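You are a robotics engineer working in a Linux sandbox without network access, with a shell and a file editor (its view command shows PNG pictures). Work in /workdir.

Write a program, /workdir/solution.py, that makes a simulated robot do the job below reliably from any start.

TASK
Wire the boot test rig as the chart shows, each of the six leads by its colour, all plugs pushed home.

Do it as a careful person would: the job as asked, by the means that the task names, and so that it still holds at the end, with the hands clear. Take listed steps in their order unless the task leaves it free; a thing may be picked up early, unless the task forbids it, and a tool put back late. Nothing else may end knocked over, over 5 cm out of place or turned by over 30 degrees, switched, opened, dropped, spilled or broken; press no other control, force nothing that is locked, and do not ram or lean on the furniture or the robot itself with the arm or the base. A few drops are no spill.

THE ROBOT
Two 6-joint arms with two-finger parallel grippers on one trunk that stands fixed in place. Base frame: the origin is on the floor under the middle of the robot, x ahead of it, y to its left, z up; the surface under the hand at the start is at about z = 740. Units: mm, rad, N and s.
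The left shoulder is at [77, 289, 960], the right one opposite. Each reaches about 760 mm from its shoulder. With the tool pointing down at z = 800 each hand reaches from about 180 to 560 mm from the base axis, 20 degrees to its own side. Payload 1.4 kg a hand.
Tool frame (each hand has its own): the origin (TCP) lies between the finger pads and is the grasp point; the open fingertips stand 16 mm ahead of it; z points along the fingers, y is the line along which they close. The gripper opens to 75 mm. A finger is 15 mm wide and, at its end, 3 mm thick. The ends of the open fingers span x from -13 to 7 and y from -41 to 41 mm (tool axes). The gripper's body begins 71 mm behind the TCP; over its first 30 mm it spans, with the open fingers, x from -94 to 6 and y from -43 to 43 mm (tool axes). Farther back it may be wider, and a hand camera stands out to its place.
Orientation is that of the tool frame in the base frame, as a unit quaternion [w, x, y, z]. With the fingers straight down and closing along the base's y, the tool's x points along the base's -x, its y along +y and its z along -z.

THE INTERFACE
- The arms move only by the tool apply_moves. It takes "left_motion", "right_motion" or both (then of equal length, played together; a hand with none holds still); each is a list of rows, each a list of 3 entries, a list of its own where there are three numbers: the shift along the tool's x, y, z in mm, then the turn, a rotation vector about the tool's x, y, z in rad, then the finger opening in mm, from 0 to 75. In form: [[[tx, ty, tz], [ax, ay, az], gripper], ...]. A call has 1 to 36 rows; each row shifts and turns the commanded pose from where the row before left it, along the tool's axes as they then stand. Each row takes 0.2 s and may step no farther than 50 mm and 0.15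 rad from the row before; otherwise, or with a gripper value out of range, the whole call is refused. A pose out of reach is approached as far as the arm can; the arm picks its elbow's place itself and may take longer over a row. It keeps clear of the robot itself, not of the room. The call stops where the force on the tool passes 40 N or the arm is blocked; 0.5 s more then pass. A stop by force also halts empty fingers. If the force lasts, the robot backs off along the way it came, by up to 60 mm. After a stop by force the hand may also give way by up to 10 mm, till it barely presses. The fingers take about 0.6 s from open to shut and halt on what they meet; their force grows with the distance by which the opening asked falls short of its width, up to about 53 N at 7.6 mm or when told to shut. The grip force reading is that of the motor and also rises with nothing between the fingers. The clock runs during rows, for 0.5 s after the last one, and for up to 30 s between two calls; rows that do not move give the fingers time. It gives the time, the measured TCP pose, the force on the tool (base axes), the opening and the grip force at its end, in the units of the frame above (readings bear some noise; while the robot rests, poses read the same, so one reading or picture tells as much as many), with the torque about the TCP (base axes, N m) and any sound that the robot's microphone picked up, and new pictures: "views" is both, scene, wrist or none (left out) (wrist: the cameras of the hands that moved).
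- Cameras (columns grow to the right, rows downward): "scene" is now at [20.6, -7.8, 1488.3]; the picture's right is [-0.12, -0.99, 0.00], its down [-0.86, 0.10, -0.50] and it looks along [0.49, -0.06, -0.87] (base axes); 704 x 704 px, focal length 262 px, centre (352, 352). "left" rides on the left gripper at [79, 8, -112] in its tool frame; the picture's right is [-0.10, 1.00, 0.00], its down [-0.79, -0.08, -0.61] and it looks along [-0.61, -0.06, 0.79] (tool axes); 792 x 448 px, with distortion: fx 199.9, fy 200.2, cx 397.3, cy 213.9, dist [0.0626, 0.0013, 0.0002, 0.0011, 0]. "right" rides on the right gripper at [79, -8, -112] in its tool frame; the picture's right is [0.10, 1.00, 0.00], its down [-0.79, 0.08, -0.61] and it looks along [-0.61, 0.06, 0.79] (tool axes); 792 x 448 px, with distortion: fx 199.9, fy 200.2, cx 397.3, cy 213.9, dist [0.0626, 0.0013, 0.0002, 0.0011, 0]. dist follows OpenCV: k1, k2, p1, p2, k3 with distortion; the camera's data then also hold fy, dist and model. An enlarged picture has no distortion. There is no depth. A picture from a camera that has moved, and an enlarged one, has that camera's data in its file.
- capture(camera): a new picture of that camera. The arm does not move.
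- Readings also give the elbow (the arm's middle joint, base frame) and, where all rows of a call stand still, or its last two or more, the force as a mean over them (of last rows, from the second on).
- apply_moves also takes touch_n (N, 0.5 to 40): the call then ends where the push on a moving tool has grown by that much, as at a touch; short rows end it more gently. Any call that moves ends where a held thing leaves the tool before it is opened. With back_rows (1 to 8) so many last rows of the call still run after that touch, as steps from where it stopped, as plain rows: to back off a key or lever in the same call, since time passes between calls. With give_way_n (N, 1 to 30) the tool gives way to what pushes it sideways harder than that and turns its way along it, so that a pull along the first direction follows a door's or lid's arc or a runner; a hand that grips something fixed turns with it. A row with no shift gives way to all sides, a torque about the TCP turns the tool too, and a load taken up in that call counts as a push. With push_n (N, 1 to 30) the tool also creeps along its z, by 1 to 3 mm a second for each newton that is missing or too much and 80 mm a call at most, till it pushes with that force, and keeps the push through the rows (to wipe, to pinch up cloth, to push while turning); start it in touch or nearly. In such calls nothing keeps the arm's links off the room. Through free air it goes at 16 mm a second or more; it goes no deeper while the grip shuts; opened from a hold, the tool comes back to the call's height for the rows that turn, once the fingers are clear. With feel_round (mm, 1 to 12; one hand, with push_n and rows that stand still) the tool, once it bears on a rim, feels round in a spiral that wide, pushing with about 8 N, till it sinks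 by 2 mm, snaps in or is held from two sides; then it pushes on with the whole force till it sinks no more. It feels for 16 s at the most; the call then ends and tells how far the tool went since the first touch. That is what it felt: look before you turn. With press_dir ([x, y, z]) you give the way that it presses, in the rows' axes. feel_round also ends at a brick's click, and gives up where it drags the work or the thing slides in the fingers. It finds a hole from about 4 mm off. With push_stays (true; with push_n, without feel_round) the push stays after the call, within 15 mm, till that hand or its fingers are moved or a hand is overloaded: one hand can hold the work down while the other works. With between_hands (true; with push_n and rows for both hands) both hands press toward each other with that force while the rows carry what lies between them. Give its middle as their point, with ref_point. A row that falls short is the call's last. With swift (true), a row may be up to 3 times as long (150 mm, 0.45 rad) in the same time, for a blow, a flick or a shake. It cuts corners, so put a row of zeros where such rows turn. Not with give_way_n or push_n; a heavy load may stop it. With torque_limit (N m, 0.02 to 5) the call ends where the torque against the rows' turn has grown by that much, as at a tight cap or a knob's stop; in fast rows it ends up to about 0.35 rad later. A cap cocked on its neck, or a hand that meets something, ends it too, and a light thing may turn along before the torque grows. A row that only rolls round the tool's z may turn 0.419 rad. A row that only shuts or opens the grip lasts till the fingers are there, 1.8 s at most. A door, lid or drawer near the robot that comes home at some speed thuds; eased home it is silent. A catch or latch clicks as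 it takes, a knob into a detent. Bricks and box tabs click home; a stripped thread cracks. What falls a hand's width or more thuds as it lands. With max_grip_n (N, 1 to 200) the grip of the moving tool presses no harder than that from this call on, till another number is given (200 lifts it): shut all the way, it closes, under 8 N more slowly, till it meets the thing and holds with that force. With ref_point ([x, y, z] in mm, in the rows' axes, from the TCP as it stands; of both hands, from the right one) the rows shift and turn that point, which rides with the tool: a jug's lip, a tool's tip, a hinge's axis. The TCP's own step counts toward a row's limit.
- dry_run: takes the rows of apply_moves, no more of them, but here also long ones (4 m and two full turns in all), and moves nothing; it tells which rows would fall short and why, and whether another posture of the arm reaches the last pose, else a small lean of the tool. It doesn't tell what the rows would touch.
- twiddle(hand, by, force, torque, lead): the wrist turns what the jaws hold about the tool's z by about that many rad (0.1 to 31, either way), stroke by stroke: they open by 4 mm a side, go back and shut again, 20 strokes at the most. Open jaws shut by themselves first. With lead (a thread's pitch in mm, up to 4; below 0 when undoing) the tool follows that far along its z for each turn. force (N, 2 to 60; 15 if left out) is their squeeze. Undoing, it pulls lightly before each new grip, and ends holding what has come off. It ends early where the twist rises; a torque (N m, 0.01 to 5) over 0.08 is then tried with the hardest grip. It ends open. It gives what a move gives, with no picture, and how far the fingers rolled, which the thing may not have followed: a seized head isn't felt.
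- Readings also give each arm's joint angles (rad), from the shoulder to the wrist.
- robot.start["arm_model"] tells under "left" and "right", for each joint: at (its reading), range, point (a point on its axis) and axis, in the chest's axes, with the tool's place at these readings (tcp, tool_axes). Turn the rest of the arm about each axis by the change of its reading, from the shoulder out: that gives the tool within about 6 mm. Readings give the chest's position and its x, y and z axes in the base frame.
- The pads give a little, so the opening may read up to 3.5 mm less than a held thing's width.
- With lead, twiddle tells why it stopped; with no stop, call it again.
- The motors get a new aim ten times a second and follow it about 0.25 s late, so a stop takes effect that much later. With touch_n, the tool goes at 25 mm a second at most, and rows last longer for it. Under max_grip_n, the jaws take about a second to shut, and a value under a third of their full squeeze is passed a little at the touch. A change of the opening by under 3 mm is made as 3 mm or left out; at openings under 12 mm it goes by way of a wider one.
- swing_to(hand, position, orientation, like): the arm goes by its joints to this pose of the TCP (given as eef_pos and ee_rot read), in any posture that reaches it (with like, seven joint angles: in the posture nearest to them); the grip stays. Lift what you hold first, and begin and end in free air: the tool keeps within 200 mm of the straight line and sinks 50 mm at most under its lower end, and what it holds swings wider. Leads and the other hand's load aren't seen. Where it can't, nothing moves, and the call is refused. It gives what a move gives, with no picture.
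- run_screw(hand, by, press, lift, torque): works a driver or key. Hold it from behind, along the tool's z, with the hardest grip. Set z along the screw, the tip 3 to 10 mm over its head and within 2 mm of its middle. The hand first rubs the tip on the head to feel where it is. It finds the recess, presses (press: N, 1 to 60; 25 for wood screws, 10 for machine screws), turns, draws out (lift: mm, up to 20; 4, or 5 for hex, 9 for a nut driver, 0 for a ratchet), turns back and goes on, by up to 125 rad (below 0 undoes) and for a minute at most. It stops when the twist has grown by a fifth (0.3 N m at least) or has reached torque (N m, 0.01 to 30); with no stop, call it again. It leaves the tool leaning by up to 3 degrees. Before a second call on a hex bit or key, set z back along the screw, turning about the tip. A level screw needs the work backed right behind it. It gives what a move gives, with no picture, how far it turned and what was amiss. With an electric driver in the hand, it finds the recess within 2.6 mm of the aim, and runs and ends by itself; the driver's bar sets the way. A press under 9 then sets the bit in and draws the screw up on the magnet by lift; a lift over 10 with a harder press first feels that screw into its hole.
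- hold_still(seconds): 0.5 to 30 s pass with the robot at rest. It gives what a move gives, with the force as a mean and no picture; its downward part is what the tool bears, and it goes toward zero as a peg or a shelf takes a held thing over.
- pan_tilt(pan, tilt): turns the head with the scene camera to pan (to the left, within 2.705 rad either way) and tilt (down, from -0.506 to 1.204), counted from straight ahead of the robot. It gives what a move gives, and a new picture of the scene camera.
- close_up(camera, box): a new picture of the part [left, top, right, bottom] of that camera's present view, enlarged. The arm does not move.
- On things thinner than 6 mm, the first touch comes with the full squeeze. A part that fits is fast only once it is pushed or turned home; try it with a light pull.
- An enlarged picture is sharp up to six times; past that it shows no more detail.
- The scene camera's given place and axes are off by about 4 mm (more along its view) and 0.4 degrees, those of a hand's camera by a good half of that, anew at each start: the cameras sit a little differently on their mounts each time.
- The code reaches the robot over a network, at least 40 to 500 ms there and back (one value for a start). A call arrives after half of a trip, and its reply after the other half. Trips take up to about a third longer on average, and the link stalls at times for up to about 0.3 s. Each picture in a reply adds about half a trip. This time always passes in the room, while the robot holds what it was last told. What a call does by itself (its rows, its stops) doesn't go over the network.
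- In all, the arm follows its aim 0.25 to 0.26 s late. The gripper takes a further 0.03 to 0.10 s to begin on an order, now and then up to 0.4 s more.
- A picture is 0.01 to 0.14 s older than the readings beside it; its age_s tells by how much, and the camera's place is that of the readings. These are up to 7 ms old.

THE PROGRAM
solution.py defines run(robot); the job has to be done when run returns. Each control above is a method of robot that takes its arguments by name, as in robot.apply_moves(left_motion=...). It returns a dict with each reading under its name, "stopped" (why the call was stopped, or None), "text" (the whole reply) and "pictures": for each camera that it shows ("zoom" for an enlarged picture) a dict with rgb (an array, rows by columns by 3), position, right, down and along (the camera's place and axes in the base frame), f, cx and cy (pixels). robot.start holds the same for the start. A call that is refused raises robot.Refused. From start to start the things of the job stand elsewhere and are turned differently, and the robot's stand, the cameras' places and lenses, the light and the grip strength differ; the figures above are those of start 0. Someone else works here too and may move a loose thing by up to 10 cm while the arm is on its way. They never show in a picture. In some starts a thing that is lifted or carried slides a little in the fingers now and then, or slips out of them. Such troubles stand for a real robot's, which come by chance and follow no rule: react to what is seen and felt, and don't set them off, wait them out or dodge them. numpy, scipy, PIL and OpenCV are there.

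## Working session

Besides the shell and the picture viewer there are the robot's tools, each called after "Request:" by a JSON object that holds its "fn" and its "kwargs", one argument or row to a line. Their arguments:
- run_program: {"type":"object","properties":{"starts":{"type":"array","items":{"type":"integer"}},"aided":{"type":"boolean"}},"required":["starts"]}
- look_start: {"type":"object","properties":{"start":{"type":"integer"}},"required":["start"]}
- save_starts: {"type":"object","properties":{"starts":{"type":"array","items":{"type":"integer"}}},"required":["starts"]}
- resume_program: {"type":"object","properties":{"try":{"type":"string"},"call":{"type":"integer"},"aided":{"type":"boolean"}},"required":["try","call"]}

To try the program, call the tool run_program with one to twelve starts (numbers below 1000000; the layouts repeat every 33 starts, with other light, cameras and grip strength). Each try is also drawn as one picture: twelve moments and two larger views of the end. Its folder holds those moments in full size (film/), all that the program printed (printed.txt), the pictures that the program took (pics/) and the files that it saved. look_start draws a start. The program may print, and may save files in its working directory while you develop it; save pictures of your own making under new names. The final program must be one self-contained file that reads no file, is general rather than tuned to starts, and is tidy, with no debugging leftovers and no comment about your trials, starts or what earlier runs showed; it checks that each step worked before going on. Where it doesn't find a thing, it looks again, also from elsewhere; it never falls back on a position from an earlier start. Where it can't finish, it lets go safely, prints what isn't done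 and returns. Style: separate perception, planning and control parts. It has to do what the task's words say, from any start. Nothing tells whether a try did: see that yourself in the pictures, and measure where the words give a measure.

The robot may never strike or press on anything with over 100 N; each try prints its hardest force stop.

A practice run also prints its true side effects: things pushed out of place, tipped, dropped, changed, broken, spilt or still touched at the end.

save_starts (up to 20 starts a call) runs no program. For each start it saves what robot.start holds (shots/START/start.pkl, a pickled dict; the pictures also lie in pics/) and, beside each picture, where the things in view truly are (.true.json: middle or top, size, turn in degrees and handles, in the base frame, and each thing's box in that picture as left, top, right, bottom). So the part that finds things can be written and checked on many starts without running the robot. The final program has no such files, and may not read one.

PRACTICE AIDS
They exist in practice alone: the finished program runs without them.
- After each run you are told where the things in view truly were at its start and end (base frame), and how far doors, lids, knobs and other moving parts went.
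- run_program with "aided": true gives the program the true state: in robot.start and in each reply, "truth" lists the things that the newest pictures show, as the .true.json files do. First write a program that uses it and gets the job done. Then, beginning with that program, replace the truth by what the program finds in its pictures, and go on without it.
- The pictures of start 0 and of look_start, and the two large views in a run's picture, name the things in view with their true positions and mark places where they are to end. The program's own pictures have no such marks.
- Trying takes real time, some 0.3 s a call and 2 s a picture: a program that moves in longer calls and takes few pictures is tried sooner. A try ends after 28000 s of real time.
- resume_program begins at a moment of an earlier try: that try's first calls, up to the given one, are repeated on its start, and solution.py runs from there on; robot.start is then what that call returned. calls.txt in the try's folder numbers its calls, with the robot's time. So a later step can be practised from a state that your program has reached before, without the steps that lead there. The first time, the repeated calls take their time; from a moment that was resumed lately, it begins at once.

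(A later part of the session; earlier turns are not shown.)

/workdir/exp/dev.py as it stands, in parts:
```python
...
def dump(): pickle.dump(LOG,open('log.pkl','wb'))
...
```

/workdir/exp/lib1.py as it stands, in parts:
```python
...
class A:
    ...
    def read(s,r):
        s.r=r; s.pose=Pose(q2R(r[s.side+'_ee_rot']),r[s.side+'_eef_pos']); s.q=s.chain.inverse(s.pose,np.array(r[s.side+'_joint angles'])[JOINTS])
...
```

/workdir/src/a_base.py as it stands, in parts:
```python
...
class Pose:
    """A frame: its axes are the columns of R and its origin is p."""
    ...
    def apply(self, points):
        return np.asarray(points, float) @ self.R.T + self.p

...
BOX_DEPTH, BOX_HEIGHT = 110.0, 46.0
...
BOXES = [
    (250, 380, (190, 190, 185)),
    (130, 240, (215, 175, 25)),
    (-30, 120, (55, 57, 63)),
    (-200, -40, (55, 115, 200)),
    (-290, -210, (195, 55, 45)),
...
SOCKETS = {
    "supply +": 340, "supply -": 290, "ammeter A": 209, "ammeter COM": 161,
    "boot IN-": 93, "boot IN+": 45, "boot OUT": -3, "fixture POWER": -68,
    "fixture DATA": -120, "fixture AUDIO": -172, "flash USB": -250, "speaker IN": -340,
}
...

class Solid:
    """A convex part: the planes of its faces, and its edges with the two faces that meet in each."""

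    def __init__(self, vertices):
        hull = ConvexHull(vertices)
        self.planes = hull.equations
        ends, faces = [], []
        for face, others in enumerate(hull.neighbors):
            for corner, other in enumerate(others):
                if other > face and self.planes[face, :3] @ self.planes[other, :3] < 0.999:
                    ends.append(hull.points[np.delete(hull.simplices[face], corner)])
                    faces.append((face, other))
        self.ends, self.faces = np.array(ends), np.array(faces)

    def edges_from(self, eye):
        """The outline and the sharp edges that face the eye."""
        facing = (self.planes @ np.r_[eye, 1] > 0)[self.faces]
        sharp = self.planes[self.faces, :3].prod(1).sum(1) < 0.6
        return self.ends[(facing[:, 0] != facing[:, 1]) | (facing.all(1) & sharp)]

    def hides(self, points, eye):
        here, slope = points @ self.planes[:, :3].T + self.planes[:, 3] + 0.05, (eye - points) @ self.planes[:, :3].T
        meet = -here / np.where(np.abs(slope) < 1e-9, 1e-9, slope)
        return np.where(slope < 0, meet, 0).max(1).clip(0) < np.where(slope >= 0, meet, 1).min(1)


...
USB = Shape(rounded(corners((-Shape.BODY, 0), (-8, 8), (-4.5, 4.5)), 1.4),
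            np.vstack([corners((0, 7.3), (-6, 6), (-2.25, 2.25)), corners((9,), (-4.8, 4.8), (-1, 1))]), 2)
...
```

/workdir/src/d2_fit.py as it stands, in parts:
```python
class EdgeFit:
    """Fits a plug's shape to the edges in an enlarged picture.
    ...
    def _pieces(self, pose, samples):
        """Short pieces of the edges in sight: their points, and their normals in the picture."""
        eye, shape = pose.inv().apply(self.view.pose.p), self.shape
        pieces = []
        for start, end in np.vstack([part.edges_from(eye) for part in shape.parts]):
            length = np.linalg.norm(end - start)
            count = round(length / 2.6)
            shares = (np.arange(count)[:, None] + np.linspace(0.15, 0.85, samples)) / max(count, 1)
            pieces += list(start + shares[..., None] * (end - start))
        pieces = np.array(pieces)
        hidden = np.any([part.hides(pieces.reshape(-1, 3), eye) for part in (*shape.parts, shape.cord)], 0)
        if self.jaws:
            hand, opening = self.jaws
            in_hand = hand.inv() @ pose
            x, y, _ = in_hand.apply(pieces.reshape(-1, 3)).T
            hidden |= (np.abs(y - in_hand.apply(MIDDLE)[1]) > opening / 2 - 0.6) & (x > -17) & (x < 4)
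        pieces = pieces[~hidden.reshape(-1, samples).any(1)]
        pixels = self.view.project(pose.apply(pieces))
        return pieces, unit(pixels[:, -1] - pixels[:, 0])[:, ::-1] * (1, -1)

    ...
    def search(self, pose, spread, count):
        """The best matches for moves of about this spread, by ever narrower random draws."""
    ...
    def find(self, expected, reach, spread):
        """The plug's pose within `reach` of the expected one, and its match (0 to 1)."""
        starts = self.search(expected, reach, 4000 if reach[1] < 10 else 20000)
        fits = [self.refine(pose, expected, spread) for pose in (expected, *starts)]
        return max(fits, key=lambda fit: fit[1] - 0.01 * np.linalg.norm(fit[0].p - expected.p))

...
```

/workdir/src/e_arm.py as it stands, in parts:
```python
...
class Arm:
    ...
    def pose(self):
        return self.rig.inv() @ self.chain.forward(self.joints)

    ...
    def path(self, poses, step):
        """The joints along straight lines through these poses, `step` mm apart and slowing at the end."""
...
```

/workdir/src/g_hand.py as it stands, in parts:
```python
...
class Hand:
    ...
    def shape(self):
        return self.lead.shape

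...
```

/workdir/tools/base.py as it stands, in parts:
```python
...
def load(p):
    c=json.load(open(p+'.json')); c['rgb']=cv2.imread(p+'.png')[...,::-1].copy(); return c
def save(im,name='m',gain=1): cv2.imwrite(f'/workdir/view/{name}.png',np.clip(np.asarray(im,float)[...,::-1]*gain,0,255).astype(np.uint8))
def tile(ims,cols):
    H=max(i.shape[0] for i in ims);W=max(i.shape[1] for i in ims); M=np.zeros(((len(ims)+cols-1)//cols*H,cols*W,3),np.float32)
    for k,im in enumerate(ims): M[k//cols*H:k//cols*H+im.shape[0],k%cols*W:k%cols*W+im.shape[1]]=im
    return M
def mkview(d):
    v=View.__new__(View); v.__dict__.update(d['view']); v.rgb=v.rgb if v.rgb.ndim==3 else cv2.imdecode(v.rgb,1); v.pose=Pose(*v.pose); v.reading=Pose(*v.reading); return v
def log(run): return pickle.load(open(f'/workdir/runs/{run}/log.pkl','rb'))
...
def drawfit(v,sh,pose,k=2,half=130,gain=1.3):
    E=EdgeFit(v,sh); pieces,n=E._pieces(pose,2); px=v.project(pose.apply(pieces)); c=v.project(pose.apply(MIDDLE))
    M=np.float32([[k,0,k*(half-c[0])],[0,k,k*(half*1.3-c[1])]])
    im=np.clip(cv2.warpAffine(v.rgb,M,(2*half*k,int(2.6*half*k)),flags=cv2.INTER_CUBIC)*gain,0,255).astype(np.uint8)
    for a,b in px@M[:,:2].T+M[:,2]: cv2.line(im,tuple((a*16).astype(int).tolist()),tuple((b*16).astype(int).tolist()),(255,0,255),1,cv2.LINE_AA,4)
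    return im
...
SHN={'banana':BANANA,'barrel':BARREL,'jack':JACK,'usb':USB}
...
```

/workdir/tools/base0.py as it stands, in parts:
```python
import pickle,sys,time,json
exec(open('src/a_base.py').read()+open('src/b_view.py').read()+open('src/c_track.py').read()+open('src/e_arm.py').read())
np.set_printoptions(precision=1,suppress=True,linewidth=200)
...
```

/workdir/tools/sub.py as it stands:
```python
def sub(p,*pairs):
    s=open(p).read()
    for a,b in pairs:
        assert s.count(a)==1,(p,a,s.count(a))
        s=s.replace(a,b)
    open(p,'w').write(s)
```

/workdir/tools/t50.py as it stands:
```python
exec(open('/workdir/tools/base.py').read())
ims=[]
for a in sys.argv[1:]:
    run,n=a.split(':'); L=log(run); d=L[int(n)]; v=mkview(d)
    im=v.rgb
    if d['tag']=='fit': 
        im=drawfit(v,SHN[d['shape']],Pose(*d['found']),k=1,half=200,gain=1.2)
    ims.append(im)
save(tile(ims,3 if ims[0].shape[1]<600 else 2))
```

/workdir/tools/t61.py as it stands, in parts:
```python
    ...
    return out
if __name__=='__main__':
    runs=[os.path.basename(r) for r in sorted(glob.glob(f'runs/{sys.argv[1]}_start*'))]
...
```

View /workdir/view/m.png

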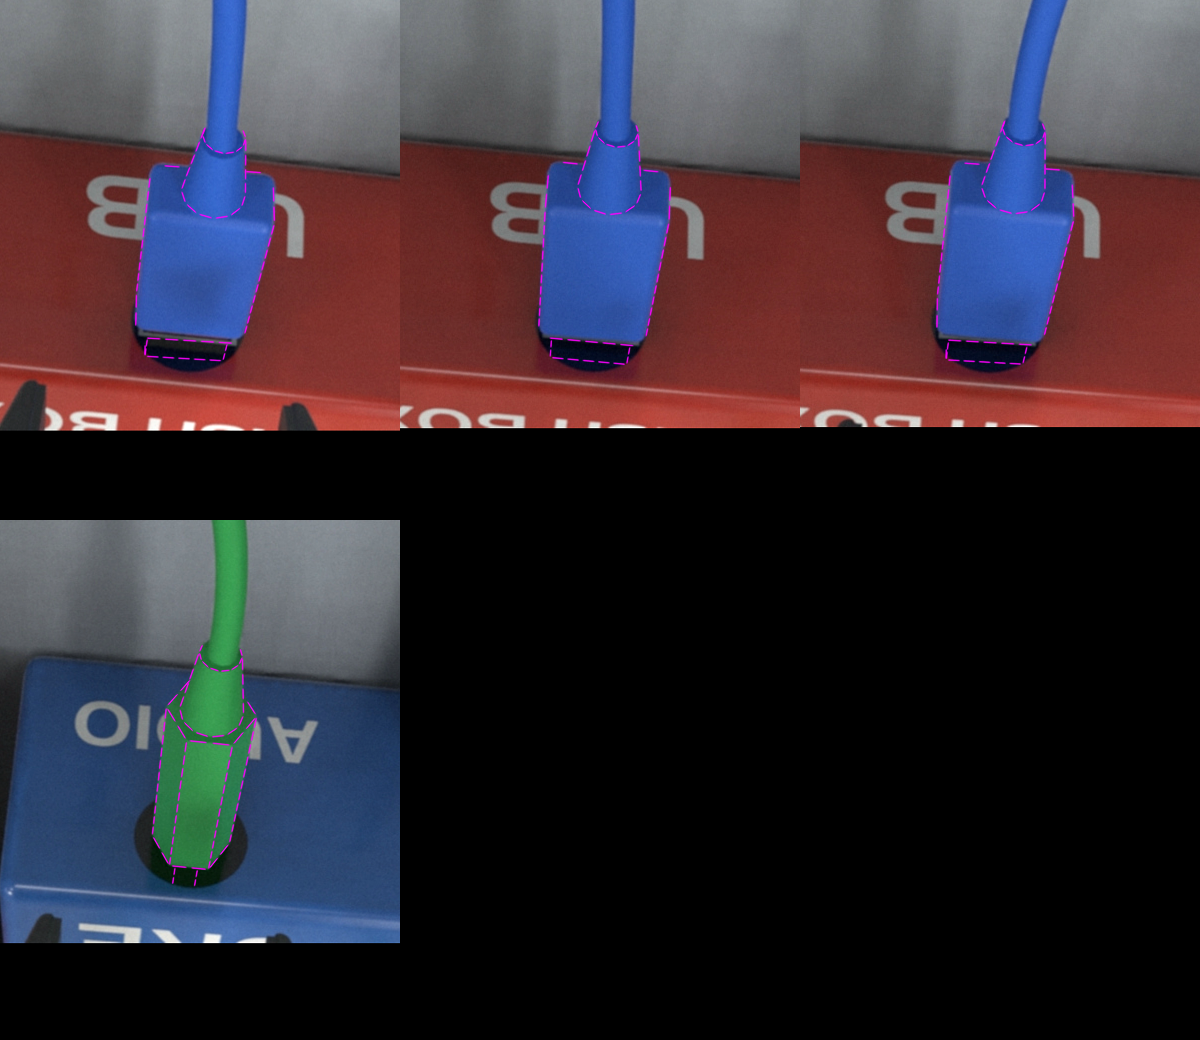

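```bash
cd /workdir && sed -n 365,394p runs/026_start102/trace.txt | cut -c1-220; sed -n '/== inspect/,$p' runs/026_start102/trace.txt | cut -c1-200; cat tools/base.py; cat tools/t65.py
```

```text
== blue at [-172.15 -128.18] yaw 80 sc 0.99 right cost -0.10 tilt 30 back False -> fixture DATA
    look#201 t=816.5 ok=True p=[-131.27 -155.98  126.53] corr=[-0.31 -5.09 -1.51] [-0.26 -0.28  0.03] w=29.9
    look#202 t=821.7 ok=True p=[-168.84 -157.23   46.23] corr=[ 6.44 -5.12  0.81] [-0.18  0.53  0.12] w=29.9
    fit#203 usb m=0.93 p=[-170.4  -127.44    4.1 ] d=[ 1.03 -1.6  -0.4 ] [-0.28  0.06  0.34]
      mv [-2.41 -1.43 -1.24] [-0.5, 0.0, 1.8] lead [  7.25  16.1    9.05 -18.42  16.05  11.23]
      mv [-1.8  -1.72  4.02] [-1.4, -2.0, 7.7] lead [  6.66  33.46  12.83 -38.04  10.13   2.83]
      mv [0.21 0.11 1.47] [-1.0, -1.3, 7.5] lead [  6.07  22.78  10.91 -14.75  11.93   6.69]
    shut [-0.09 -0.62  2.54] 15.0 [-2.4, -1.5, 4.9]
    look#204 t=834.3 ok=True p=[-173.96 -151.21   42.48] corr=[ 0.04 -0.89  0.55] [0.11 0.35 0.02] w=15.0
    fit#205 usb m=0.87 p=[-168.95 -127.92   27.99] d=[ 1.3  -0.01 -0.43] [ 0.21 -0.14 -0.7 ]
    look#206 t=842.0 ok=True p=[ -57.94 -104.9    48.89] corr=[-5.23 15.1   0.22] [ 1.11 -1.25 -0.13] w=15.0
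    fit#207 usb m=0.81 p=[ -34.32 -105.36   35.27] d=[-0.55  0.09  0.27] [0.16 0.12 0.41]
    look#209 t=846.4 ok=True p=[ -33.49 -117.16   48.48] corr=[-0.38  0.72 -0.22] [-0.14  0.01 -0.02] w=14.6
      tip err [-1.09  2.13  0.54] [ 0.09 -0.25  0.33]
    look#211 t=849.7 ok=True p=[ -34.38 -119.07   48.61] corr=[0.28 0.25 0.31] [ 0.07 -0.05  0.03] w=14.6
      tip err [-2.1  -0.05  0.42] [-0.09  0.21 -0.07]
    push 2 tip=[   2.23 -120.06   35.04] rot=[ 0.09  0.17 -0.31] f=[-5.2, -2.3, -0.1]
    push 7 tip=[   5.82 -120.73   35.51] rot=[-0.07  0.01  0.07] f=[-12.2, -2.4, 2.2]
    look#212 t=854.0 ok=True p=[ -27.77 -118.91   49.22] corr=[-1.25  0.92 -0.38] [-0.01  0.22  0.24] w=14.6
      tip err [4.51 0.33 1.01] [-0.08  0.23  0.32]
    fit#213 usb m=0.76 p=[  -2.55 -119.72   34.78] d=[ 1.94 -0.02 -0.26] [ 0.17 -0.09 -0.34]
    push 11 tip=[   8.31 -120.17   34.99] rot=[ 0.08  0.03 -0.05] f=[-13.7, -2.7, 0.7]
    push 16 tip=[  11.99 -120.79   35.91] rot=[ 0.14 -0.63 -0.37] f=[-16.6, -1.3, 0.2]
    !! right 860.9 ['heard: snap'] None
    push 21 tip=[  15.75 -121.72   36.15] rot=[ 0.28 -1.22 -0.55] f=[-22.3, -1.8, -0.8]
    !! right 862.7 [] stopped in row 5 (right hand): the arm was blocked; the commanded pose is now the measured one
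    !! left 862.7 [] stopped in row 5 (right hand): the arm was blocked; the commanded pose is now the measured one
    push 27 tip=[  12.41 -120.44   34.98] rot=[ 0.38 -0.61 -0.17] f=[-1.0, -0.4, 2.3]
    look#214 t=868.4 ok=True p=[ -25.18 -124.56   75.46] corr=[ 0.52 -0.86 -0.49] [ 0.07 -0.18 -0.15] w=29.6
    fit#215 usb m=0.85 p=[   0.39 -119.81   34.08] d=[3.39 0.19 0.08] [-2.56  2.69  0.06]
== inspect
    look#216 t=881.7 ok=True p=[-50.81 314.91 127.78] corr=[-1.07 -7.73 -0.04] [-0.64 -0.13  0.25] w=28.2
    look#217 t=885.5 ok=True p=[-23.55 343.16  75.75] corr=[ 0.28 -0.88  1.09] [0.06 0.38 0.13] w=28.2
    fit#218 banana m=0.93 p=[ -0.07 340.1   33.74] d=[ 2.93  0.1  -0.26] [ 0.8  -0.37  0.31]
    look#219 t=889.9 ok=True p=[-21.17 289.34  73.78] corr=[ 0.28  2.27 -0.11] [-0.06 -0.13 -0.  ] w=28.2
    fit#220 banana m=0.94 p=[  0.36 289.96  33.65] d=[ 3.36 -0.04 -0.35] [ 0.05 -0.55  0.1 ]
    look#221 t=894.6 ok=True p=[-22.48 210.19  74.65] corr=[ 0.42  0.98 -0.4 ] [ 0.06 -0.05 -0.24] w=28.2
    fit#222 banana m=0.96 p=[  0.23 209.06  33.73] d=[ 3.23  0.06 -0.27] [ 0.42 -0.24  0.03]
    look#223 t=899.0 ok=True p=[-22.63 160.96  75.78] corr=[ 0.97  2.28 -0.03] [ 0.2  -0.14  0.21] w=28.2
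    fit#224 banana m=0.97 p=[  0.03 160.99  33.88] d=[ 3.03 -0.01 -0.12] [-0.05 -0.32  0.08]
    look#225 t=903.6 ok=True p=[-22.22  94.13  76.21] corr=[ 0.19  0.7  -0.19] [ 0.07 -0.2  -0.29] w=28.2
    fit#226 banana m=0.93 p=[ 0.1  93.06 33.83] d=[ 3.1   0.06 -0.17] [ 0.25 -0.43 -0.16]
    look#227 t=908.0 ok=True p=[-22.47  46.48  75.75] corr=[ 0.61  1.31 -0.24] [0.17 0.05 0.1 ] w=28.2
    fit#228 banana m=0.92 p=[-0.29 45.03 33.89] d=[ 2.71  0.03 -0.11] [ 0.27 -0.24  0.01]
    look#229 t=912.2 ok=True p=[-20.43  -2.64  75.68] corr=[ 0.85  0.69 -0.04] [0.09 0.05 0.02] w=28.2
    fit#230 barrel m=0.87 p=[-0.12 -3.03 34.07] d=[ 2.88 -0.03  0.07] [-0.23 -0.24  0.01]
    look#231 t=922.9 ok=True p=[-20.9  -65.99  79.64] corr=[ 0.95 -0.09  0.18] [-0.05 -0.16 -0.11] w=29.6
    fit#232 barrel m=0.88 p=[ -0.87 -68.06  34.73] d=[ 2.13 -0.06  0.73] [30.49  0.36 -0.56]
    look#233 t=927.7 ok=True p=[ -20.69 -121.34   79.39] corr=[-0.76  0.78  0.18] [0.   0.03 0.1 ] w=29.6
    fit#234 usb m=0.86 p=[   0.36 -119.83   33.93] d=[ 3.36  0.17 -0.07] [-2.67  2.79  0.03]
    look#235 t=932.1 ok=True p=[ -23.39 -175.16   75.13] corr=[0.25 0.18 0.55] [ 0.05 -0.03 -0.04] w=26.9
    fit#236 jack m=0.92 p=[  -0.27 -172.08   34.27] d=[ 2.73 -0.08  0.27] [ 1.23 -0.46  0.4 ]
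    look#237 t=936.6 ok=True p=[ -21.59 -250.6    77.26] corr=[-0.2   0.45  0.15] [0.09 0.02 0.05] w=30.6
    fit#238 usb m=0.79 p=[  -1.74 -249.85   34.74] d=[1.26 0.15 0.74] [-2.47 -1.58 -1.  ]
    look#239 t=941.3 ok=True p=[ -21.71 -342.14   77.75] corr=[0.16 0.38 0.23] [ 0.   -0.   -0.37] w=26.9
    fit#240 jack m=0.91 p=[  -0.72 -340.11   34.39] d=[ 2.28 -0.11  0.39] [ 7.37 -0.55 -0.48]
import pickle,sys,time,json,glob,os
exec(''.join(open(f).read() for f in sorted(glob.glob('/workdir/src/*.py'))))
np.set_printoptions(precision=2,suppress=True,linewidth=200)
def load(p):
    c=json.load(open(p+'.json')); c['rgb']=cv2.imread(p+'.png')[...,::-1].copy(); return c
def save(im,name='m',gain=1): cv2.imwrite(f'/workdir/view/{name}.png',np.clip(np.asarray(im,float)[...,::-1]*gain,0,255).astype(np.uint8))
def tile(ims,cols):
    H=max(i.shape[0] for i in ims);W=max(i.shape[1] for i in ims); M=np.zeros(((len(ims)+cols-1)//cols*H,cols*W,3),np.float32)
    for k,im in enumerate(ims): M[k//cols*H:k//cols*H+im.shape[0],k%cols*W:k%cols*W+im.shape[1]]=im
    return M
def mkview(d):
    v=View.__new__(View); v.__dict__.update(d['view']); v.rgb=v.rgb if v.rgb.ndim==3 else cv2.imdecode(v.rgb,1); v.pose=Pose(*v.pose); v.reading=Pose(*v.reading); return v
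def log(run): return pickle.load(open(f'/workdir/runs/{run}/log.pkl','rb'))
def truth(s):
    seen={}
    for c in('scene','left','right'):
        for t in json.load(open(f'/workdir/shots/{s}/pics/000_{c}.true.json'))['things']:
            if 'plug' in t['name']: seen[tuple(t['centre'])]=t
    return list(seen.values())
S12=[0, 6, 10, 14, 15, 18, 21, 22, 25, 28, 29, 30]
def drawfit(v,sh,pose,k=2,half=130,gain=1.3):
    E=EdgeFit(v,sh); pieces,n=E._pieces(pose,2); px=v.project(pose.apply(pieces)); c=v.project(pose.apply(MIDDLE))
    M=np.float32([[k,0,k*(half-c[0])],[0,k,k*(half*1.3-c[1])]])
    im=np.clip(cv2.warpAffine(v.rgb,M,(2*half*k,int(2.6*half*k)),flags=cv2.INTER_CUBIC)*gain,0,255).astype(np.uint8)
    for a,b in px@M[:,:2].T+M[:,2]: cv2.line(im,tuple((a*16).astype(int).tolist()),tuple((b*16).astype(int).tolist()),(255,0,255),1,cv2.LINE_AA,4)
    return im
LD={l.name:l for l in LEADS}
class Rb: pass
def mkhands(s,F):
    rb=Rb(); rb.start=pickle.load(open(f'/workdir/shots/{s%33}/start.pkl','rb')); hands=[Hand(rb,x) for x in('left','right')]
    for h in hands:
        a=h.arm; a.q=a.aim=a.path([h.parking],50)[-1] if hasattr(h,'parking') else a.q; a.rig=F
    return hands
def mkmap(L):
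    M=RigMap.__new__(RigMap); M.faces=L[0]['faces']; M.rays={}; return M
def shadow(d,v):
    w=Wrist.__new__(Wrist); w.arm=Rb(); w.arm.width=d['width']; w.mount=Pose(*d['mount']); return w._own_shadow(v)
SHN={'banana':BANANA,'barrel':BARREL,'jack':JACK,'usb':USB}
def topview(vs):
    grid=sheet(Survey.CORNER,-EX,-EY,round(60-TABLE_FRONT),round(TABLE_LEFT-TABLE_RIGHT+20)); rgb=np.zeros(grid.shape,np.float32)
    for v in vs:
        c,i=v.sample(grid); rgb[i]=c[i]
    return rgb
exec(open('/workdir/tools/base.py').read())
for run in sorted(glob.glob(f'runs/{sys.argv[1]}_start*')):
    run=os.path.basename(run); L=log(run); g={}
    for n,d in enumerate(L):
        if d['tag']=='fit' and abs(d['expected'][1][0]+3)<1e-6 and d['jaws'] is None:
            eye=d['view']['pose'][1]; p=d['found'][1]
            g.setdefault(round(d['expected'][1][1]),[]).append((n,(eye+(p-eye)*(34-eye[2])/(p[2]-eye[2]))[0],d['match']))
    for y,v in g.items():
        if max(abs(x) for _,x,_ in v)>.58: print(run,y,' '.join(f'#{n}:{x:.2f}({m:.2f})' for n,x,m in v))
```

```bash
cd /workdir && cat > tools/t67.py <<'E'
exec(open('/workdir/tools/base.py').read())
import re
tot=0
for run in sorted(glob.glob('runs/02[1246]_start*')+glob.glob('runs/02[7-9]_start*')):
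    run=os.path.basename(run)
    if len(sys.argv)>1 and not run.startswith(sys.argv[1]): continue
    L=log(run); T=open(f'runs/{run}/trace.txt').read().splitlines()
    ev={}; cur=None
    for l in T:
        if l.startswith('=='):
            cur=None
            m=re.search(r'-> ([a-z].*)$',l)
            if m and m.group(1) in SOCKETS: cur=SOCKETS[m.group(1)]; ev.setdefault(cur,[]).append('|in')
            if 'press_again' in l:
                cur=round(float(re.findall(r'-?\d+\.',l)[1])); ev.setdefault(cur,[]).append('|again'+('!' if 'True' in l else ''))
        m=re.match(r'\s+push (\d+)',l)
        if m and cur is not None and int(m.group(1))>=11: ev[cur].append(m.group(1))
        if '!!' in l and 'snap' in l and cur is not None and ev[cur][-1]!='S': ev[cur].append('S')
        if '!!' in l and 'blocked' in l and cur is not None and ev[cur][-1]!='b': ev[cur].append('b')
        m=re.match(r'\s+fit#(\d+)',l)
        if m:
            d=L[int(m.group(1))]
            if abs(d['expected'][1][0]+3)<1e-6 and d['jaws'] is None:
                eye=d['view']['pose'][1]; p=d['found'][1]
                ev.setdefault(round(d['expected'][1][1]),[]).append(f'[{(eye+(p-eye)*(34-eye[2])/(p[2]-eye[2]))[0]:.2f}]')
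    for y,e in ev.items():
        tot+=1
        s=' '.join(e)
        gaps=[float(x[1:-1]) for x in e if x[0]=='[']
        if 'S' not in e or 'again' in s or (gaps and min(gaps)<-.5): print(run,y,s)
print(tot)
E
python3 tools/t67.py
```

```text
021_start34 -250 |in 12 11 16 21 b 27 b 33 [-0.00] [-0.04]
021_start35 -250 |in 12 11 16 21 b 27 b 33 [-0.19] [-0.15]
021_start36 -340 |in 11 16 S 21 [-0.81] [-0.69] |again 11 16 21 b 27 b 33 [-0.21] [-0.15]
021_start38 209 |in 11 [-6.15] [-6.21] |again 11 16 S 21 [-0.16] [-0.17]
021_start41 -68 |in 11 S 16 21 [-0.26] [-0.81] |again 11 16 21 b 27 b 33 [-0.14] [-0.14]
021_start58 161 |in 11 S 16 21 [-0.79] [-0.79] |again 11 16 21 b 27 b 33 [-0.58] [-0.63] |again 11 16 21 b 27 b 33 [-0.21] [-0.23]
022_start52 -120 |in 12 11 16 21 b 27 b 33 [0.24] [0.12]
024_start39 -68 |in 11 16 S 21 [-0.68] [-0.70] |again 11 16 [-0.59] [-0.68] |again 11 16 [-0.51] [-0.60] |again 11 16 [-0.63] [-0.56]
024_start53 -250 |in 11 16 S 21 [0.18] [-0.80] |again 11 16 [-1.00] [-0.89] |again 11 16 [-1.11] |again! 11 16 21 b 27 b 33 [0.06] [0.12]
024_start57 290 |in 11 16 21 b 27 b 33 [-2.31] [-2.53] |again 11 16 21 b 27 S b S b 33 [-0.01] [-0.05]
024_start60 340 |in 11 16 S 21 [-0.66] [-0.55] [-0.71] |again 11 16 [-0.59] [-0.68] |again 11 16 [-0.55] [-0.62] |again 11 16 [-0.51]
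024_start60 -340 |in 11 16 21 S b S b 27 [-0.13] [-0.41] [-0.60] [-0.38]
024_start64 -340 |in 11 16 S 21 [-0.73] [-0.71] |again 11 16 [-0.72] [-0.85] |again 11 16 [-0.69] [-0.53]
024_start64 340 |in 11 16 S 21 [-0.46] [-0.34] [-0.51]
024_start65 -250 |in 12 11 16 b 21 b 27 b 33 [-0.16] [-0.33]
026_start100 -68 |in |in 11 16 S 21 b 27 [-1.42] [-1.44] |again 11 16 21 b 27 b 33 [-0.15] [-0.07] [-0.07]
026_start100 -120 |in 12 11 S 16 21 [-0.72] [-0.58] [-0.64] |again 11 16 21 b 27 [-0.10] [-0.02]
026_start102 -340 |in 11 16 S 21 b 27 [-0.96] [-0.99] |again 11 16 21 b 27 [-0.03] [-0.16]
026_start102 -250 |in 11 16 21 b 27 b 33 [-1.01] [-1.28] |again 11 16 b 21 b 27 b 33 [-0.83] [-0.70]
026_start103 -120 |in 12 11 16 21 b 27 b 33 [0.01] [0.03]
026_start103 340 |in 11 16 S 21 b 27 [-0.14] [-0.56]
026_start104 -250 |in 12 11 16 21 b 27 b 33 [-0.12] [-0.08]
026_start109 -120 |in 11 [-2.02] [-2.08] |again 11 16 S 21 b 27 [0.11] [-0.10]
026_start119 -68 |in 11 S 16 21 [-0.97] [-0.93] |again 11 16 21 b 27 [-0.22] [-0.09]
026_start119 -3 |in 11 16 S 21 27 [-0.52] [-0.18]
539
```

```bash
cd /workdir && python3 - <<'E'
import re
for run,key in (('026_start103','fixture DATA'),('026_start104','flash USB'),('024_start65','flash USB')):
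    T=open(f'runs/{run}/trace.txt').read().splitlines()
    i=[k for k,l in enumerate(T) if l.startswith('==') and l.endswith(key)][-1]
    j=i+1
    while not T[j].startswith(('==','survey')): j+=1
    blk=T[i:j]
    k=[n for n,l in enumerate(blk) if 'push 2 ' in l][0]
    print(run); print('\n'.join(l[:150] for l in blk[k-1:] if '!! left' not in l))
E
python3 tools/t50.py 026_start102:184 026_start102:190 026_start102:196 026_start102:207 026_start102:213 026_start102:215; head -5 runs/026_start102/calls.txt | cut -c1-300
```

```text
026_start103
      tip err [-2.43 -0.36  0.52] [-0.23  0.16  0.1 ]
    push 2 tip=[  -0.11 -122.4    34.53] rot=[-0.43  0.48  0.  ] f=[-5.8, -2.8, 1.3]
    push 7 tip=[   1.44 -123.57   35.01] rot=[-0.57  0.45 -0.13] f=[-12.8, -2.4, 2.6]
    look#73 t=219.7 ok=True p=[ -31.43 -122.1    44.8 ] corr=[-1.65  1.29 -0.29] [0.01 0.15 0.31] w=14.9
      tip err [-0.24 -2.11  0.64] [-0.55  0.6   0.18]
    fit#74 usb m=0.97 p=[  -8.59 -122.18   34.89] d=[ 0.65 -0.05  0.16] [ 0.01 -0.89 -0.14]
      mv [-1.05 -2.07 -5.3 ] [3.4, 1.3, -1.3] lead [  6.56 -35.45  19.28 -21.79   9.13   7.1 ]
    look#76 t=226.8 ok=True p=[ -31.6  -121.53   43.35] corr=[ 1.28 -1.25  0.35] [ 0.01 -0.16 -0.12] w=14.9
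      tip err [ 0.22 -1.69 -0.6 ] [ 0.05 -0.14 -0.3 ]
    look#78 t=229.7 ok=True p=[ -34.84 -121.36   42.75] corr=[-0.12  0.05 -0.14] [-0.14  0.03 -0.14] w=14.9
      tip err [-3.03 -1.43 -1.24] [-0.14 -0.06 -0.09]
    look#80 t=232.7 ok=True p=[ -33.31 -119.76   42.83] corr=[ 0.57 -0.04 -0.02] [ 0.03 -0.12  0.02] w=14.9
      tip err [-1.51  0.29 -1.19] [ 0.23 -0.01  0.01]
    push 2 tip=[   0.84 -119.33   34.17] rot=[0.12 0.23 0.45] f=[-5.0, -2.2, 0.6]
    push 7 tip=[   5.35 -121.23   34.55] rot=[-0.28  0.44  0.27] f=[-9.4, -1.2, 1.1]
    look#81 t=236.5 ok=True p=[ -28.14 -120.1    44.62] corr=[-1.78  1.23 -0.2 ] [0.2  0.12 0.17] w=14.9
      tip err [3.56 0.14 0.29] [-0.09  0.55  0.44]
    fit#82 usb m=0.90 p=[  -6.8  -119.89   34.84] d=[-1.36  0.05  0.45] [0.88 0.58 0.24]
    push 12 tip=[   6.18 -120.86   35.04] rot=[0.62 0.91 0.39] f=[-16.0, -3.7, 1.1]
    look#83 t=239.2 ok=True p=[ -25.8  -120.02   44.7 ] corr=[-1.61  0.97 -0.18] [-0.08  0.41  0.22] w=14.9
      tip err [4.5  0.21 0.64] [-0.35  0.74  0.38]
    fit#84 usb m=0.82 p=[  -1.76 -119.11   34.55] d=[ 2.75  0.74 -0.25] [-0.29 -0.31  0.16]
    push 11 tip=[  10.12 -118.49   34.3 ] rot=[0.51 0.67 0.6 ] f=[-12.2, -1.0, 0.4]
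    push 16 tip=[  11.83 -119.88   35.02] rot=[0.55 0.36 0.38] f=[-15.8, -0.1, -1.0]
    push 21 tip=[  13.2  -120.8    35.15] rot=[0.58 0.14 0.15] f=[-25.3, -2.6, 0.8]
    !! right 246.8 [] stopped in row 5 (right hand): the arm was blocked; the commanded pose is now the measured one
    push 27 tip=[   9.68 -118.84   34.21] rot=[0.99 0.58 0.36] f=[-1.3, -1.2, 0.6]
    !! right 249.4 [] stopped in row 10 (right hand): the arm was blocked; the commanded pose is now the measured one
    push 33 tip=[  11.79 -120.12   36.21] rot=[ 1.97 -0.88  0.11] f=[-1.5, 2.7, -4.7]
    look#85 t=254.7 ok=True p=[ -27.03 -130.33   69.65] corr=[ 2.93 -1.24  0.46] [ 0.22 -0.51 -0.28] w=30.0
    fit#86 usb m=0.86 p=[  -0.07 -119.98   34.05] d=[2.93 0.02 0.05] [-0.12  0.03  0.1 ]
026_start104
      tip err [-1.95 -0.95  0.14] [-0.08  0.28 -0.11]
    push 2 tip=[   1.46 -250.84   34.51] rot=[0.02 0.26 0.05] f=[-6.6, -0.3, 0.8]
    push 7 tip=[   4.   -250.54   35.36] rot=[ 0.04 -0.09  0.09] f=[-12.9, 0.0, 1.6]
    look#61 t=189.8 ok=True p=[ -25.46 -249.01   47.43] corr=[-0.74  0.18 -0.53] [ 0.01  0.22 -0.06] w=15.0
      tip err [ 3.2  -0.38  0.72] [0.05 0.13 0.03]
    fit#62 usb m=0.84 p=[  -7.15 -250.35   34.65] d=[-1.35  0.04 -0.09] [0.02 3.52 0.34]
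    push 12 tip=[   7.38 -250.32   34.95] rot=[0.32 1.25 0.37] f=[-9.6, -0.7, 4.0]
    look#63 t=192.3 ok=True p=[ -22.2  -248.72   46.28] corr=[-1.75  0.37 -0.88] [0.01 0.2  0.01] w=15.0
      tip err [ 5.59  0.05 -0.03] [ 0.32 -2.07  0.02]
    fit#64 usb m=0.84 p=[  -1.38 -249.78   34.54] d=[2.02 0.21 0.39] [ 0.32 -1.01  0.08]
    push 11 tip=[   9.99 -249.12   34.13] rot=[ 0.69 -0.33  0.34] f=[-14.2, 0.0, -0.9]
    push 16 tip=[  11.01 -249.6    35.3 ] rot=[ 0.73 -0.63  0.23] f=[-19.6, 0.2, 0.0]
    push 21 tip=[  12.71 -250.29   35.98] rot=[ 0.73 -0.96  0.25] f=[-23.2, -0.1, -1.7]
    !! right 199.2 [] stopped in row 4 (right hand): the arm was blocked; the commanded pose is now the measured one
    push 27 tip=[   9.21 -250.65   34.21] rot=[ 0.85 -0.39  0.06] f=[0.6, 0.5, -0.5]
    !! right 201.5 [] stopped in row 9 (right hand): the arm was blocked; the commanded pose is now the measured one
    push 33 tip=[  10.59 -250.72   36.37] rot=[ 1.13 -2.05 -0.09] f=[2.1, 1.5, -4.6]
    look#65 t=206.4 ok=True p=[ -29.44 -251.53   68.97] corr=[ 2.43 -1.06  0.18] [-0.08 -0.47 -0.  ] w=30.1
    fit#66 usb m=0.82 p=[  -0.85 -249.97   34.47] d=[2.15 0.03 0.47] [ 0.82 -0.24 -0.03]
024_start65
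      tip err [-1.54  0.54  1.08] [-0.23  0.04 -0.  ]
    push 2 tip=[   2.58 -250.94   35.13] rot=[ 0.03 -0.02  0.48] f=[-4.8, -0.9, 1.1]
    push 7 tip=[   5.53 -251.47   35.71] rot=[-0.12  0.11  0.36] f=[-10.1, -0.4, 1.9]
    look#14 t=49.4 ok=True p=[ -26.12 -248.29   45.25] corr=[-1.16  1.16 -0.58] [0.2  0.21 0.09] w=14.8
      tip err [ 4.33 -0.23  1.  ] [0.08 0.33 0.45]
    fit#15 usb m=0.86 p=[  -6.89 -250.31   35.22] d=[-2.22  0.01  0.16] [0.31 4.37 0.27]
    push 12 tip=[   7.4  -250.58   35.  ] rot=[0.53 1.59 0.62] f=[-11.0, 0.1, 3.2]
    look#16 t=52.3 ok=True p=[ -22.42 -248.16   43.83] corr=[-1.09  0.49 -0.4 ] [0.15 0.49 0.1 ] w=14.8
      tip err [ 6.24 -0.02  0.35] [ 0.39 -2.29  0.43]
    fit#17 usb m=0.75 p=[  -1.14 -249.67   33.85] d=[ 1.65  0.44 -0.77] [0.4  0.74 0.37]
    push 11 tip=[   9.54 -249.1    33.21] rot=[0.78 1.98 0.91] f=[-10.4, 0.7, 5.1]
    push 16 tip=[  10.99 -249.91   33.97] rot=[0.66 1.62 0.92] f=[-16.5, 1.0, 5.5]
    !! right 59.1 [] stopped in row 5 (right hand): the arm was blocked; the commanded pose is now the measured one
    push 21 tip=[   8.49 -249.55   33.19] rot=[0.77 1.86 0.84] f=[-0.4, 1.2, -0.3]
    !! right 61.9 [] stopped in row 10 (right hand): the arm was blocked; the commanded pose is now the measured one
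    push 27 tip=[   8.55 -249.6    33.5 ] rot=[0.88 1.02 0.91] f=[-0.2, 0.2, -3.1]
    !! right 64.5 [] stopped in row 10 (right hand): the arm was blocked; the commanded pose is now the measured one
    push 33 tip=[   9.52 -250.09   35.06] rot=[ 1.03 -0.32  0.88] f=[1.9, 1.6, -6.4]
    look#18 t=70.0 ok=True p=[ -26.39 -250.36   72.97] corr=[ 2.37 -0.98  0.71] [-0.15 -0.85 -0.1 ] w=29.6
    fit#19 usb m=0.84 p=[  -1.24 -250.11   34.61] d=[ 1.76 -0.11  0.61] [ 1.39 -0.46  0.63]
1 3.5 s apply_moves
2 7.6 s apply_moves
3 8.9 s pan_tilt
4 9.4 s capture
5 10.5 s close_up
```

View /workdir/view/m.png

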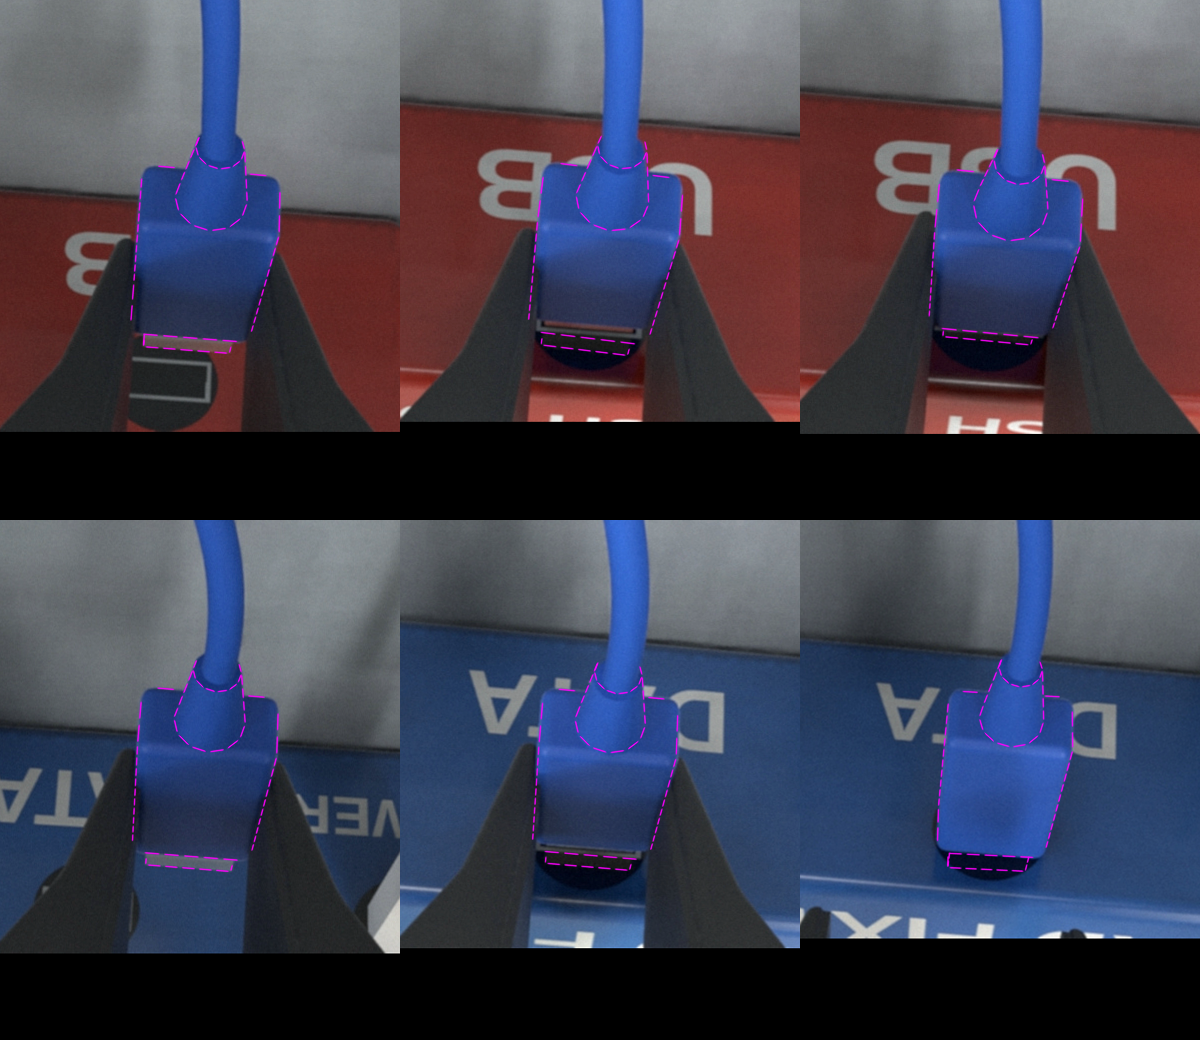

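```bash
cd /workdir && cp -r src old/src_026 && cat > tools/t68.py <<'E'
exec(open('/workdir/tools/base.py').read())
from multiprocessing import Pool
def job(run):
    L=log(run); out=[]
    for n,d in enumerate(L):
        if d['tag']!='fit': continue
        ex=Pose(*d['expected']); sh=SHN[d['shape']]
        if ex.p[0]+sh.pin<-1 or abs(ex.p[2]-34)>6: continue
        if len(sys.argv)>2 and d['shape']!=sys.argv[2]: continue
        v=mkview(d); jaws=d['jaws'] and (Pose(*d['jaws'][0]),d['jaws'][1])
        P,m=EdgeFit(v,sh,jaws).find(ex,*d['args'])
        out.append(dict(run=run,n=n,shape=d['shape'],jaws=bool(jaws),eye=v.pose.p,ex=ex.p,exR=ex.R,old=d['found'][1],oldR=d['found'][0],om=d['match'],new=P.p,newR=P.R,nm=m))
    return out
if __name__=='__main__':
    cv2.setNumThreads(1)
    runs=[os.path.basename(r) for r in sorted(glob.glob('runs/026_start*')+glob.glob('runs/024_start*'))]
    with Pool(4) as p: R=sum(p.map(job,runs),[])
    pickle.dump(R,open(f'/tmp/{sys.argv[1]}.pkl','wb'))
E
cat > /tmp/ed.py <<'E'
import sys; sys.path.insert(0,'tools')
from sub import sub
sub('src/d2_fit.py',('''        hidden = np.any([part.hides(pieces.reshape(-1, 3), eye) for part in (*shape.parts, shape.cord)], 0)
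''','''        points = pieces.reshape(-1, 3)
        hidden = np.any([part.hides(points, eye) for part in (*shape.parts, shape.cord)], 0)
        hidden |= in_rig(pose.apply(points))
'''),('in_hand.apply(pieces.reshape(-1, 3)).T','in_hand.apply(points).T'))
sub('src/a_base.py',('''class Solid:''','''def in_rig(points):
    """Which of these points lie behind the rig's front, out of sight."""
    x, y, z = points.T
    return (x > 2) & (np.abs(y) < BOXES[0][1]) & (z < BOX_HEIGHT)


class Solid:'''))
E
python3 /tmp/ed.py; nproc; time OMP_NUM_THREADS=1 OPENBLAS_NUM_THREADS=1 python3 tools/t68.py hid
cat > tools/t69.py <<'E'
import pickle,sys,numpy as np
np.set_printoptions(precision=2,suppress=True,linewidth=200)
R=pickle.load(open(f'/tmp/{sys.argv[1]}.pkl','rb'))
gap=lambda r,p:(r['eye']+(p-r['eye'])*(34-r['eye'][2])/(p[2]-r['eye'][2]))[0]
for sh in('banana','barrel','jack','usb'):
  for jaws in(False,True):
    S=[r for r in R if r['shape']==sh and r['jaws']==jaws]
    if not S: continue
    for k,m in(('old','om'),('new','nm')):
        P=np.array([r[k] for r in S]); g=np.array([gap(r,r[k]) for r in S]); M=np.array([r[m] for r in S])
        pit=np.degrees([-np.arcsin(r[k+'R'][2,0]) for r in S]); q=[0,5,50,95,100]
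        if jaws: print(sh,'held',k,len(S),'dx',np.percentile(P[:,0]-[r['ex'][0] for r in S],q),'dz',np.percentile(P[:,2]-[r['ex'][2] for r in S],q),'pitch',np.percentile(pit,q),'m',np.percentile(M,q[:3]))
        else: print(sh,'seat',k,len(S),'gap',np.percentile(g,q),'z',np.percentile(P[:,2],q),'m',np.percentile(M,q[:3]))
for r in R:
    if r['run']=='026_start102' and r['shape']=='usb': print(r['n'],r['jaws'],r['old'],r['new'],round(r['om'],2),round(r['nm'],2),round(gap(r,r['new']),2))
E
python3 tools/t69.py hid
```

```text
2
banana seat old 306 gap [-2.53 -0.47 -0.19 -0.02  0.35] z [33.26 33.43 33.73 34.09 34.4 ] m [0.83 0.87 0.93]
banana seat new 306 gap [-2.52 -0.47 -0.18 -0.02  0.34] z [33.26 33.43 33.73 34.09 34.41] m [0.85 0.89 0.94]
banana held old 130 dx [-1.07 -0.7  -0.14  0.13  1.4 ] dz [-1.07 -0.03  0.11  0.34  0.54] pitch [-1.04 -0.84 -0.4   0.17  0.9 ] m [0.76 0.85 0.92]
banana held new 130 dx [-1.07 -0.73 -0.15  0.12  1.33] dz [-1.07 -0.03  0.11  0.34  3.33] pitch [-5.36 -0.86 -0.4   0.15  0.38] m [0.7  0.85 0.92]
barrel seat old 108 gap [-1.44 -0.68 -0.09  0.06  1.03] z [33.79 33.87 34.21 34.57 34.89] m [0.7  0.77 0.87]
barrel seat new 108 gap [-1.45 -0.68 -0.09  0.07  1.04] z [33.79 33.87 34.22 34.57 34.88] m [0.72 0.77 0.89]
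barrel held old 49 dx [-0.81 -0.49 -0.21  0.22  0.41] dz [-1.84 -1.09 -0.19  0.36  1.21] pitch [-3.14 -0.33  0.96  3.81  4.46] m [0.74 0.76 0.85]
barrel held new 49 dx [-0.8  -0.49 -0.22  0.17  0.42] dz [-1.84 -1.08 -0.19  0.36  1.21] pitch [-3.14 -0.33  0.96  3.81  4.46] m [0.74 0.77 0.85]
jack seat old 105 gap [-0.99 -0.71 -0.04  0.13  0.24] z [34.   34.02 34.2  34.38 34.46] m [0.82 0.89 0.93]
jack seat new 105 gap [-0.99 -0.7  -0.05  0.13  0.25] z [33.98 34.01 34.19 34.38 34.46] m [0.84 0.91 0.95]
jack held old 45 dx [-0.8  -0.6  -0.08  0.12  0.19] dz [-0.28 -0.05  0.11  0.5   0.89] pitch [-1.11 -0.89 -0.31  0.46  0.75] m [0.79 0.85 0.89]
jack held new 45 dx [-0.83 -0.56 -0.08  0.13  0.17] dz [-0.28 -0.04  0.11  0.42  0.87] pitch [-1.11 -0.89 -0.32  0.45  0.75] m [0.81 0.84 0.9 ]
usb seat old 109 gap [-2.08 -0.96 -0.06  0.2   0.51] z [33.93 34.08 34.32 34.66 34.99] m [0.72 0.76 0.85]
usb seat new 109 gap [-2.97 -0.96 -0.06  0.15  0.42] z [33.94 34.12 34.33 34.65 34.96] m [0.79 0.84 0.94]
usb held old 72 dx [-3.64 -2.08 -0.3   1.18  2.73] dz [-0.82 -0.49  0.16  1.02  2.04] pitch [-1.67 -0.96  0.44  3.66  5.78] m [0.71 0.75 0.86]
usb held new 72 dx [-3.57 -2.06 -0.32  0.93  3.68] dz [-0.75 -0.38  0.17  0.94  1.5 ] pitch [-1.35 -0.57  0.42  3.81  4.67] m [0.72 0.77 0.88]
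190 True [  -6.33 -250.25   36.89] [  -7.15 -250.12   35.39] 0.71 0.72 -4.49
192 False [  -1.81 -250.04   34.55] [  -1.89 -250.04   34.63] 0.79 0.82 -0.97
194 False [  -1.74 -250.05   34.34] [  -1.58 -249.99   33.99] 0.77 0.81 -1.6
196 True [  -4.65 -250.05   35.17] [  -4.58 -250.07   35.33] 0.83 0.77 -1.82
198 False [  -1.96 -249.98   34.82] [  -1.98 -250.     34.83] 0.78 0.87 -0.84
213 True [  -2.55 -119.72   34.78] [  -6.02 -119.84   34.97] 0.76 0.85 -4.13
215 False [   0.39 -119.81   34.08] [   0.35 -119.8    34.04] 0.85 0.89 0.42
234 False [   0.36 -119.83   33.93] [   0.38 -119.83   33.94] 0.86 0.94 0.3
238 False [  -1.74 -249.85   34.74] [  -1.94 -249.88   34.85] 0.79 0.85 -0.74
real	1m53.961s
user	3m30.512s
sys	0m13.491s
```

```bash
cd /workdir && cat > tools/t70.py <<'E'
exec(open('/workdir/tools/base.py').read())
R=pickle.load(open(f'/tmp/{sys.argv[1]}.pkl','rb'))
S=[r for r in R if r['shape']=='usb' and r['jaws'] and (abs(r['new'][0]-r['ex'][0])>1.5 or abs(np.degrees(np.arcsin(r['newR'][2,0])))>2.5)]
print(len(S)); ims=[]; C={}
for r in S[-10:]:
    L=C.get(r['run']) or log(r['run']); C={r['run']:L}; d=L[r['n']]; v=mkview(d)
    print(r['run'],r['n'],r['ex'],r['new'],np.degrees(-np.arcsin(r['exR'][2,0])).round(1),np.degrees(-np.arcsin(r['newR'][2,0])).round(1),round(r['nm'],2))
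    ims.append(drawfit(v,USB,Pose(r['newR'],r['new']),k=1,half=130,gain=2.0))
save(tile(ims,5))
E
python3 tools/t70.py hid
```

```text
16
026_start101 125 [  -6.22 -119.81   35.27] [  -6.94 -119.89   35.21] 0.1 2.6 0.79
026_start102 190 [  -5.54 -250.     34.93] [  -7.15 -250.12   35.39] 0.3 4.0 0.72
026_start102 196 [  -1.   -249.95   34.53] [  -4.58 -250.07   35.33] -0.0 2.9 0.77
026_start102 213 [  -4.49 -119.72   35.05] [  -6.02 -119.84   34.97] 0.2 4.4 0.85
026_start103 84 [  -4.5  -119.88   34.85] [  -0.81 -118.78   34.1 ] 1.3 0.7 0.9
026_start104 62 [  -5.8  -250.39   34.74] [  -6.82 -250.35   34.92] 0.1 2.6 0.83
026_start104 64 [  -3.41 -250.01   34.2 ] [  -1.32 -249.75   34.53] 1.4 0.4 0.88
026_start105 13 [  -4.82 -119.93   34.99] [  -6.25 -120.09   34.81] 0.4 3.2 0.87
026_start106 85 [  -5.08 -119.85   35.63] [  -6.75 -120.13   36.76] 0.5 3.5 0.86
026_start109 120 [  -1.88 -120.43   33.93] [  -5.2  -120.37   35.42] 0.1 1.7 0.78
```

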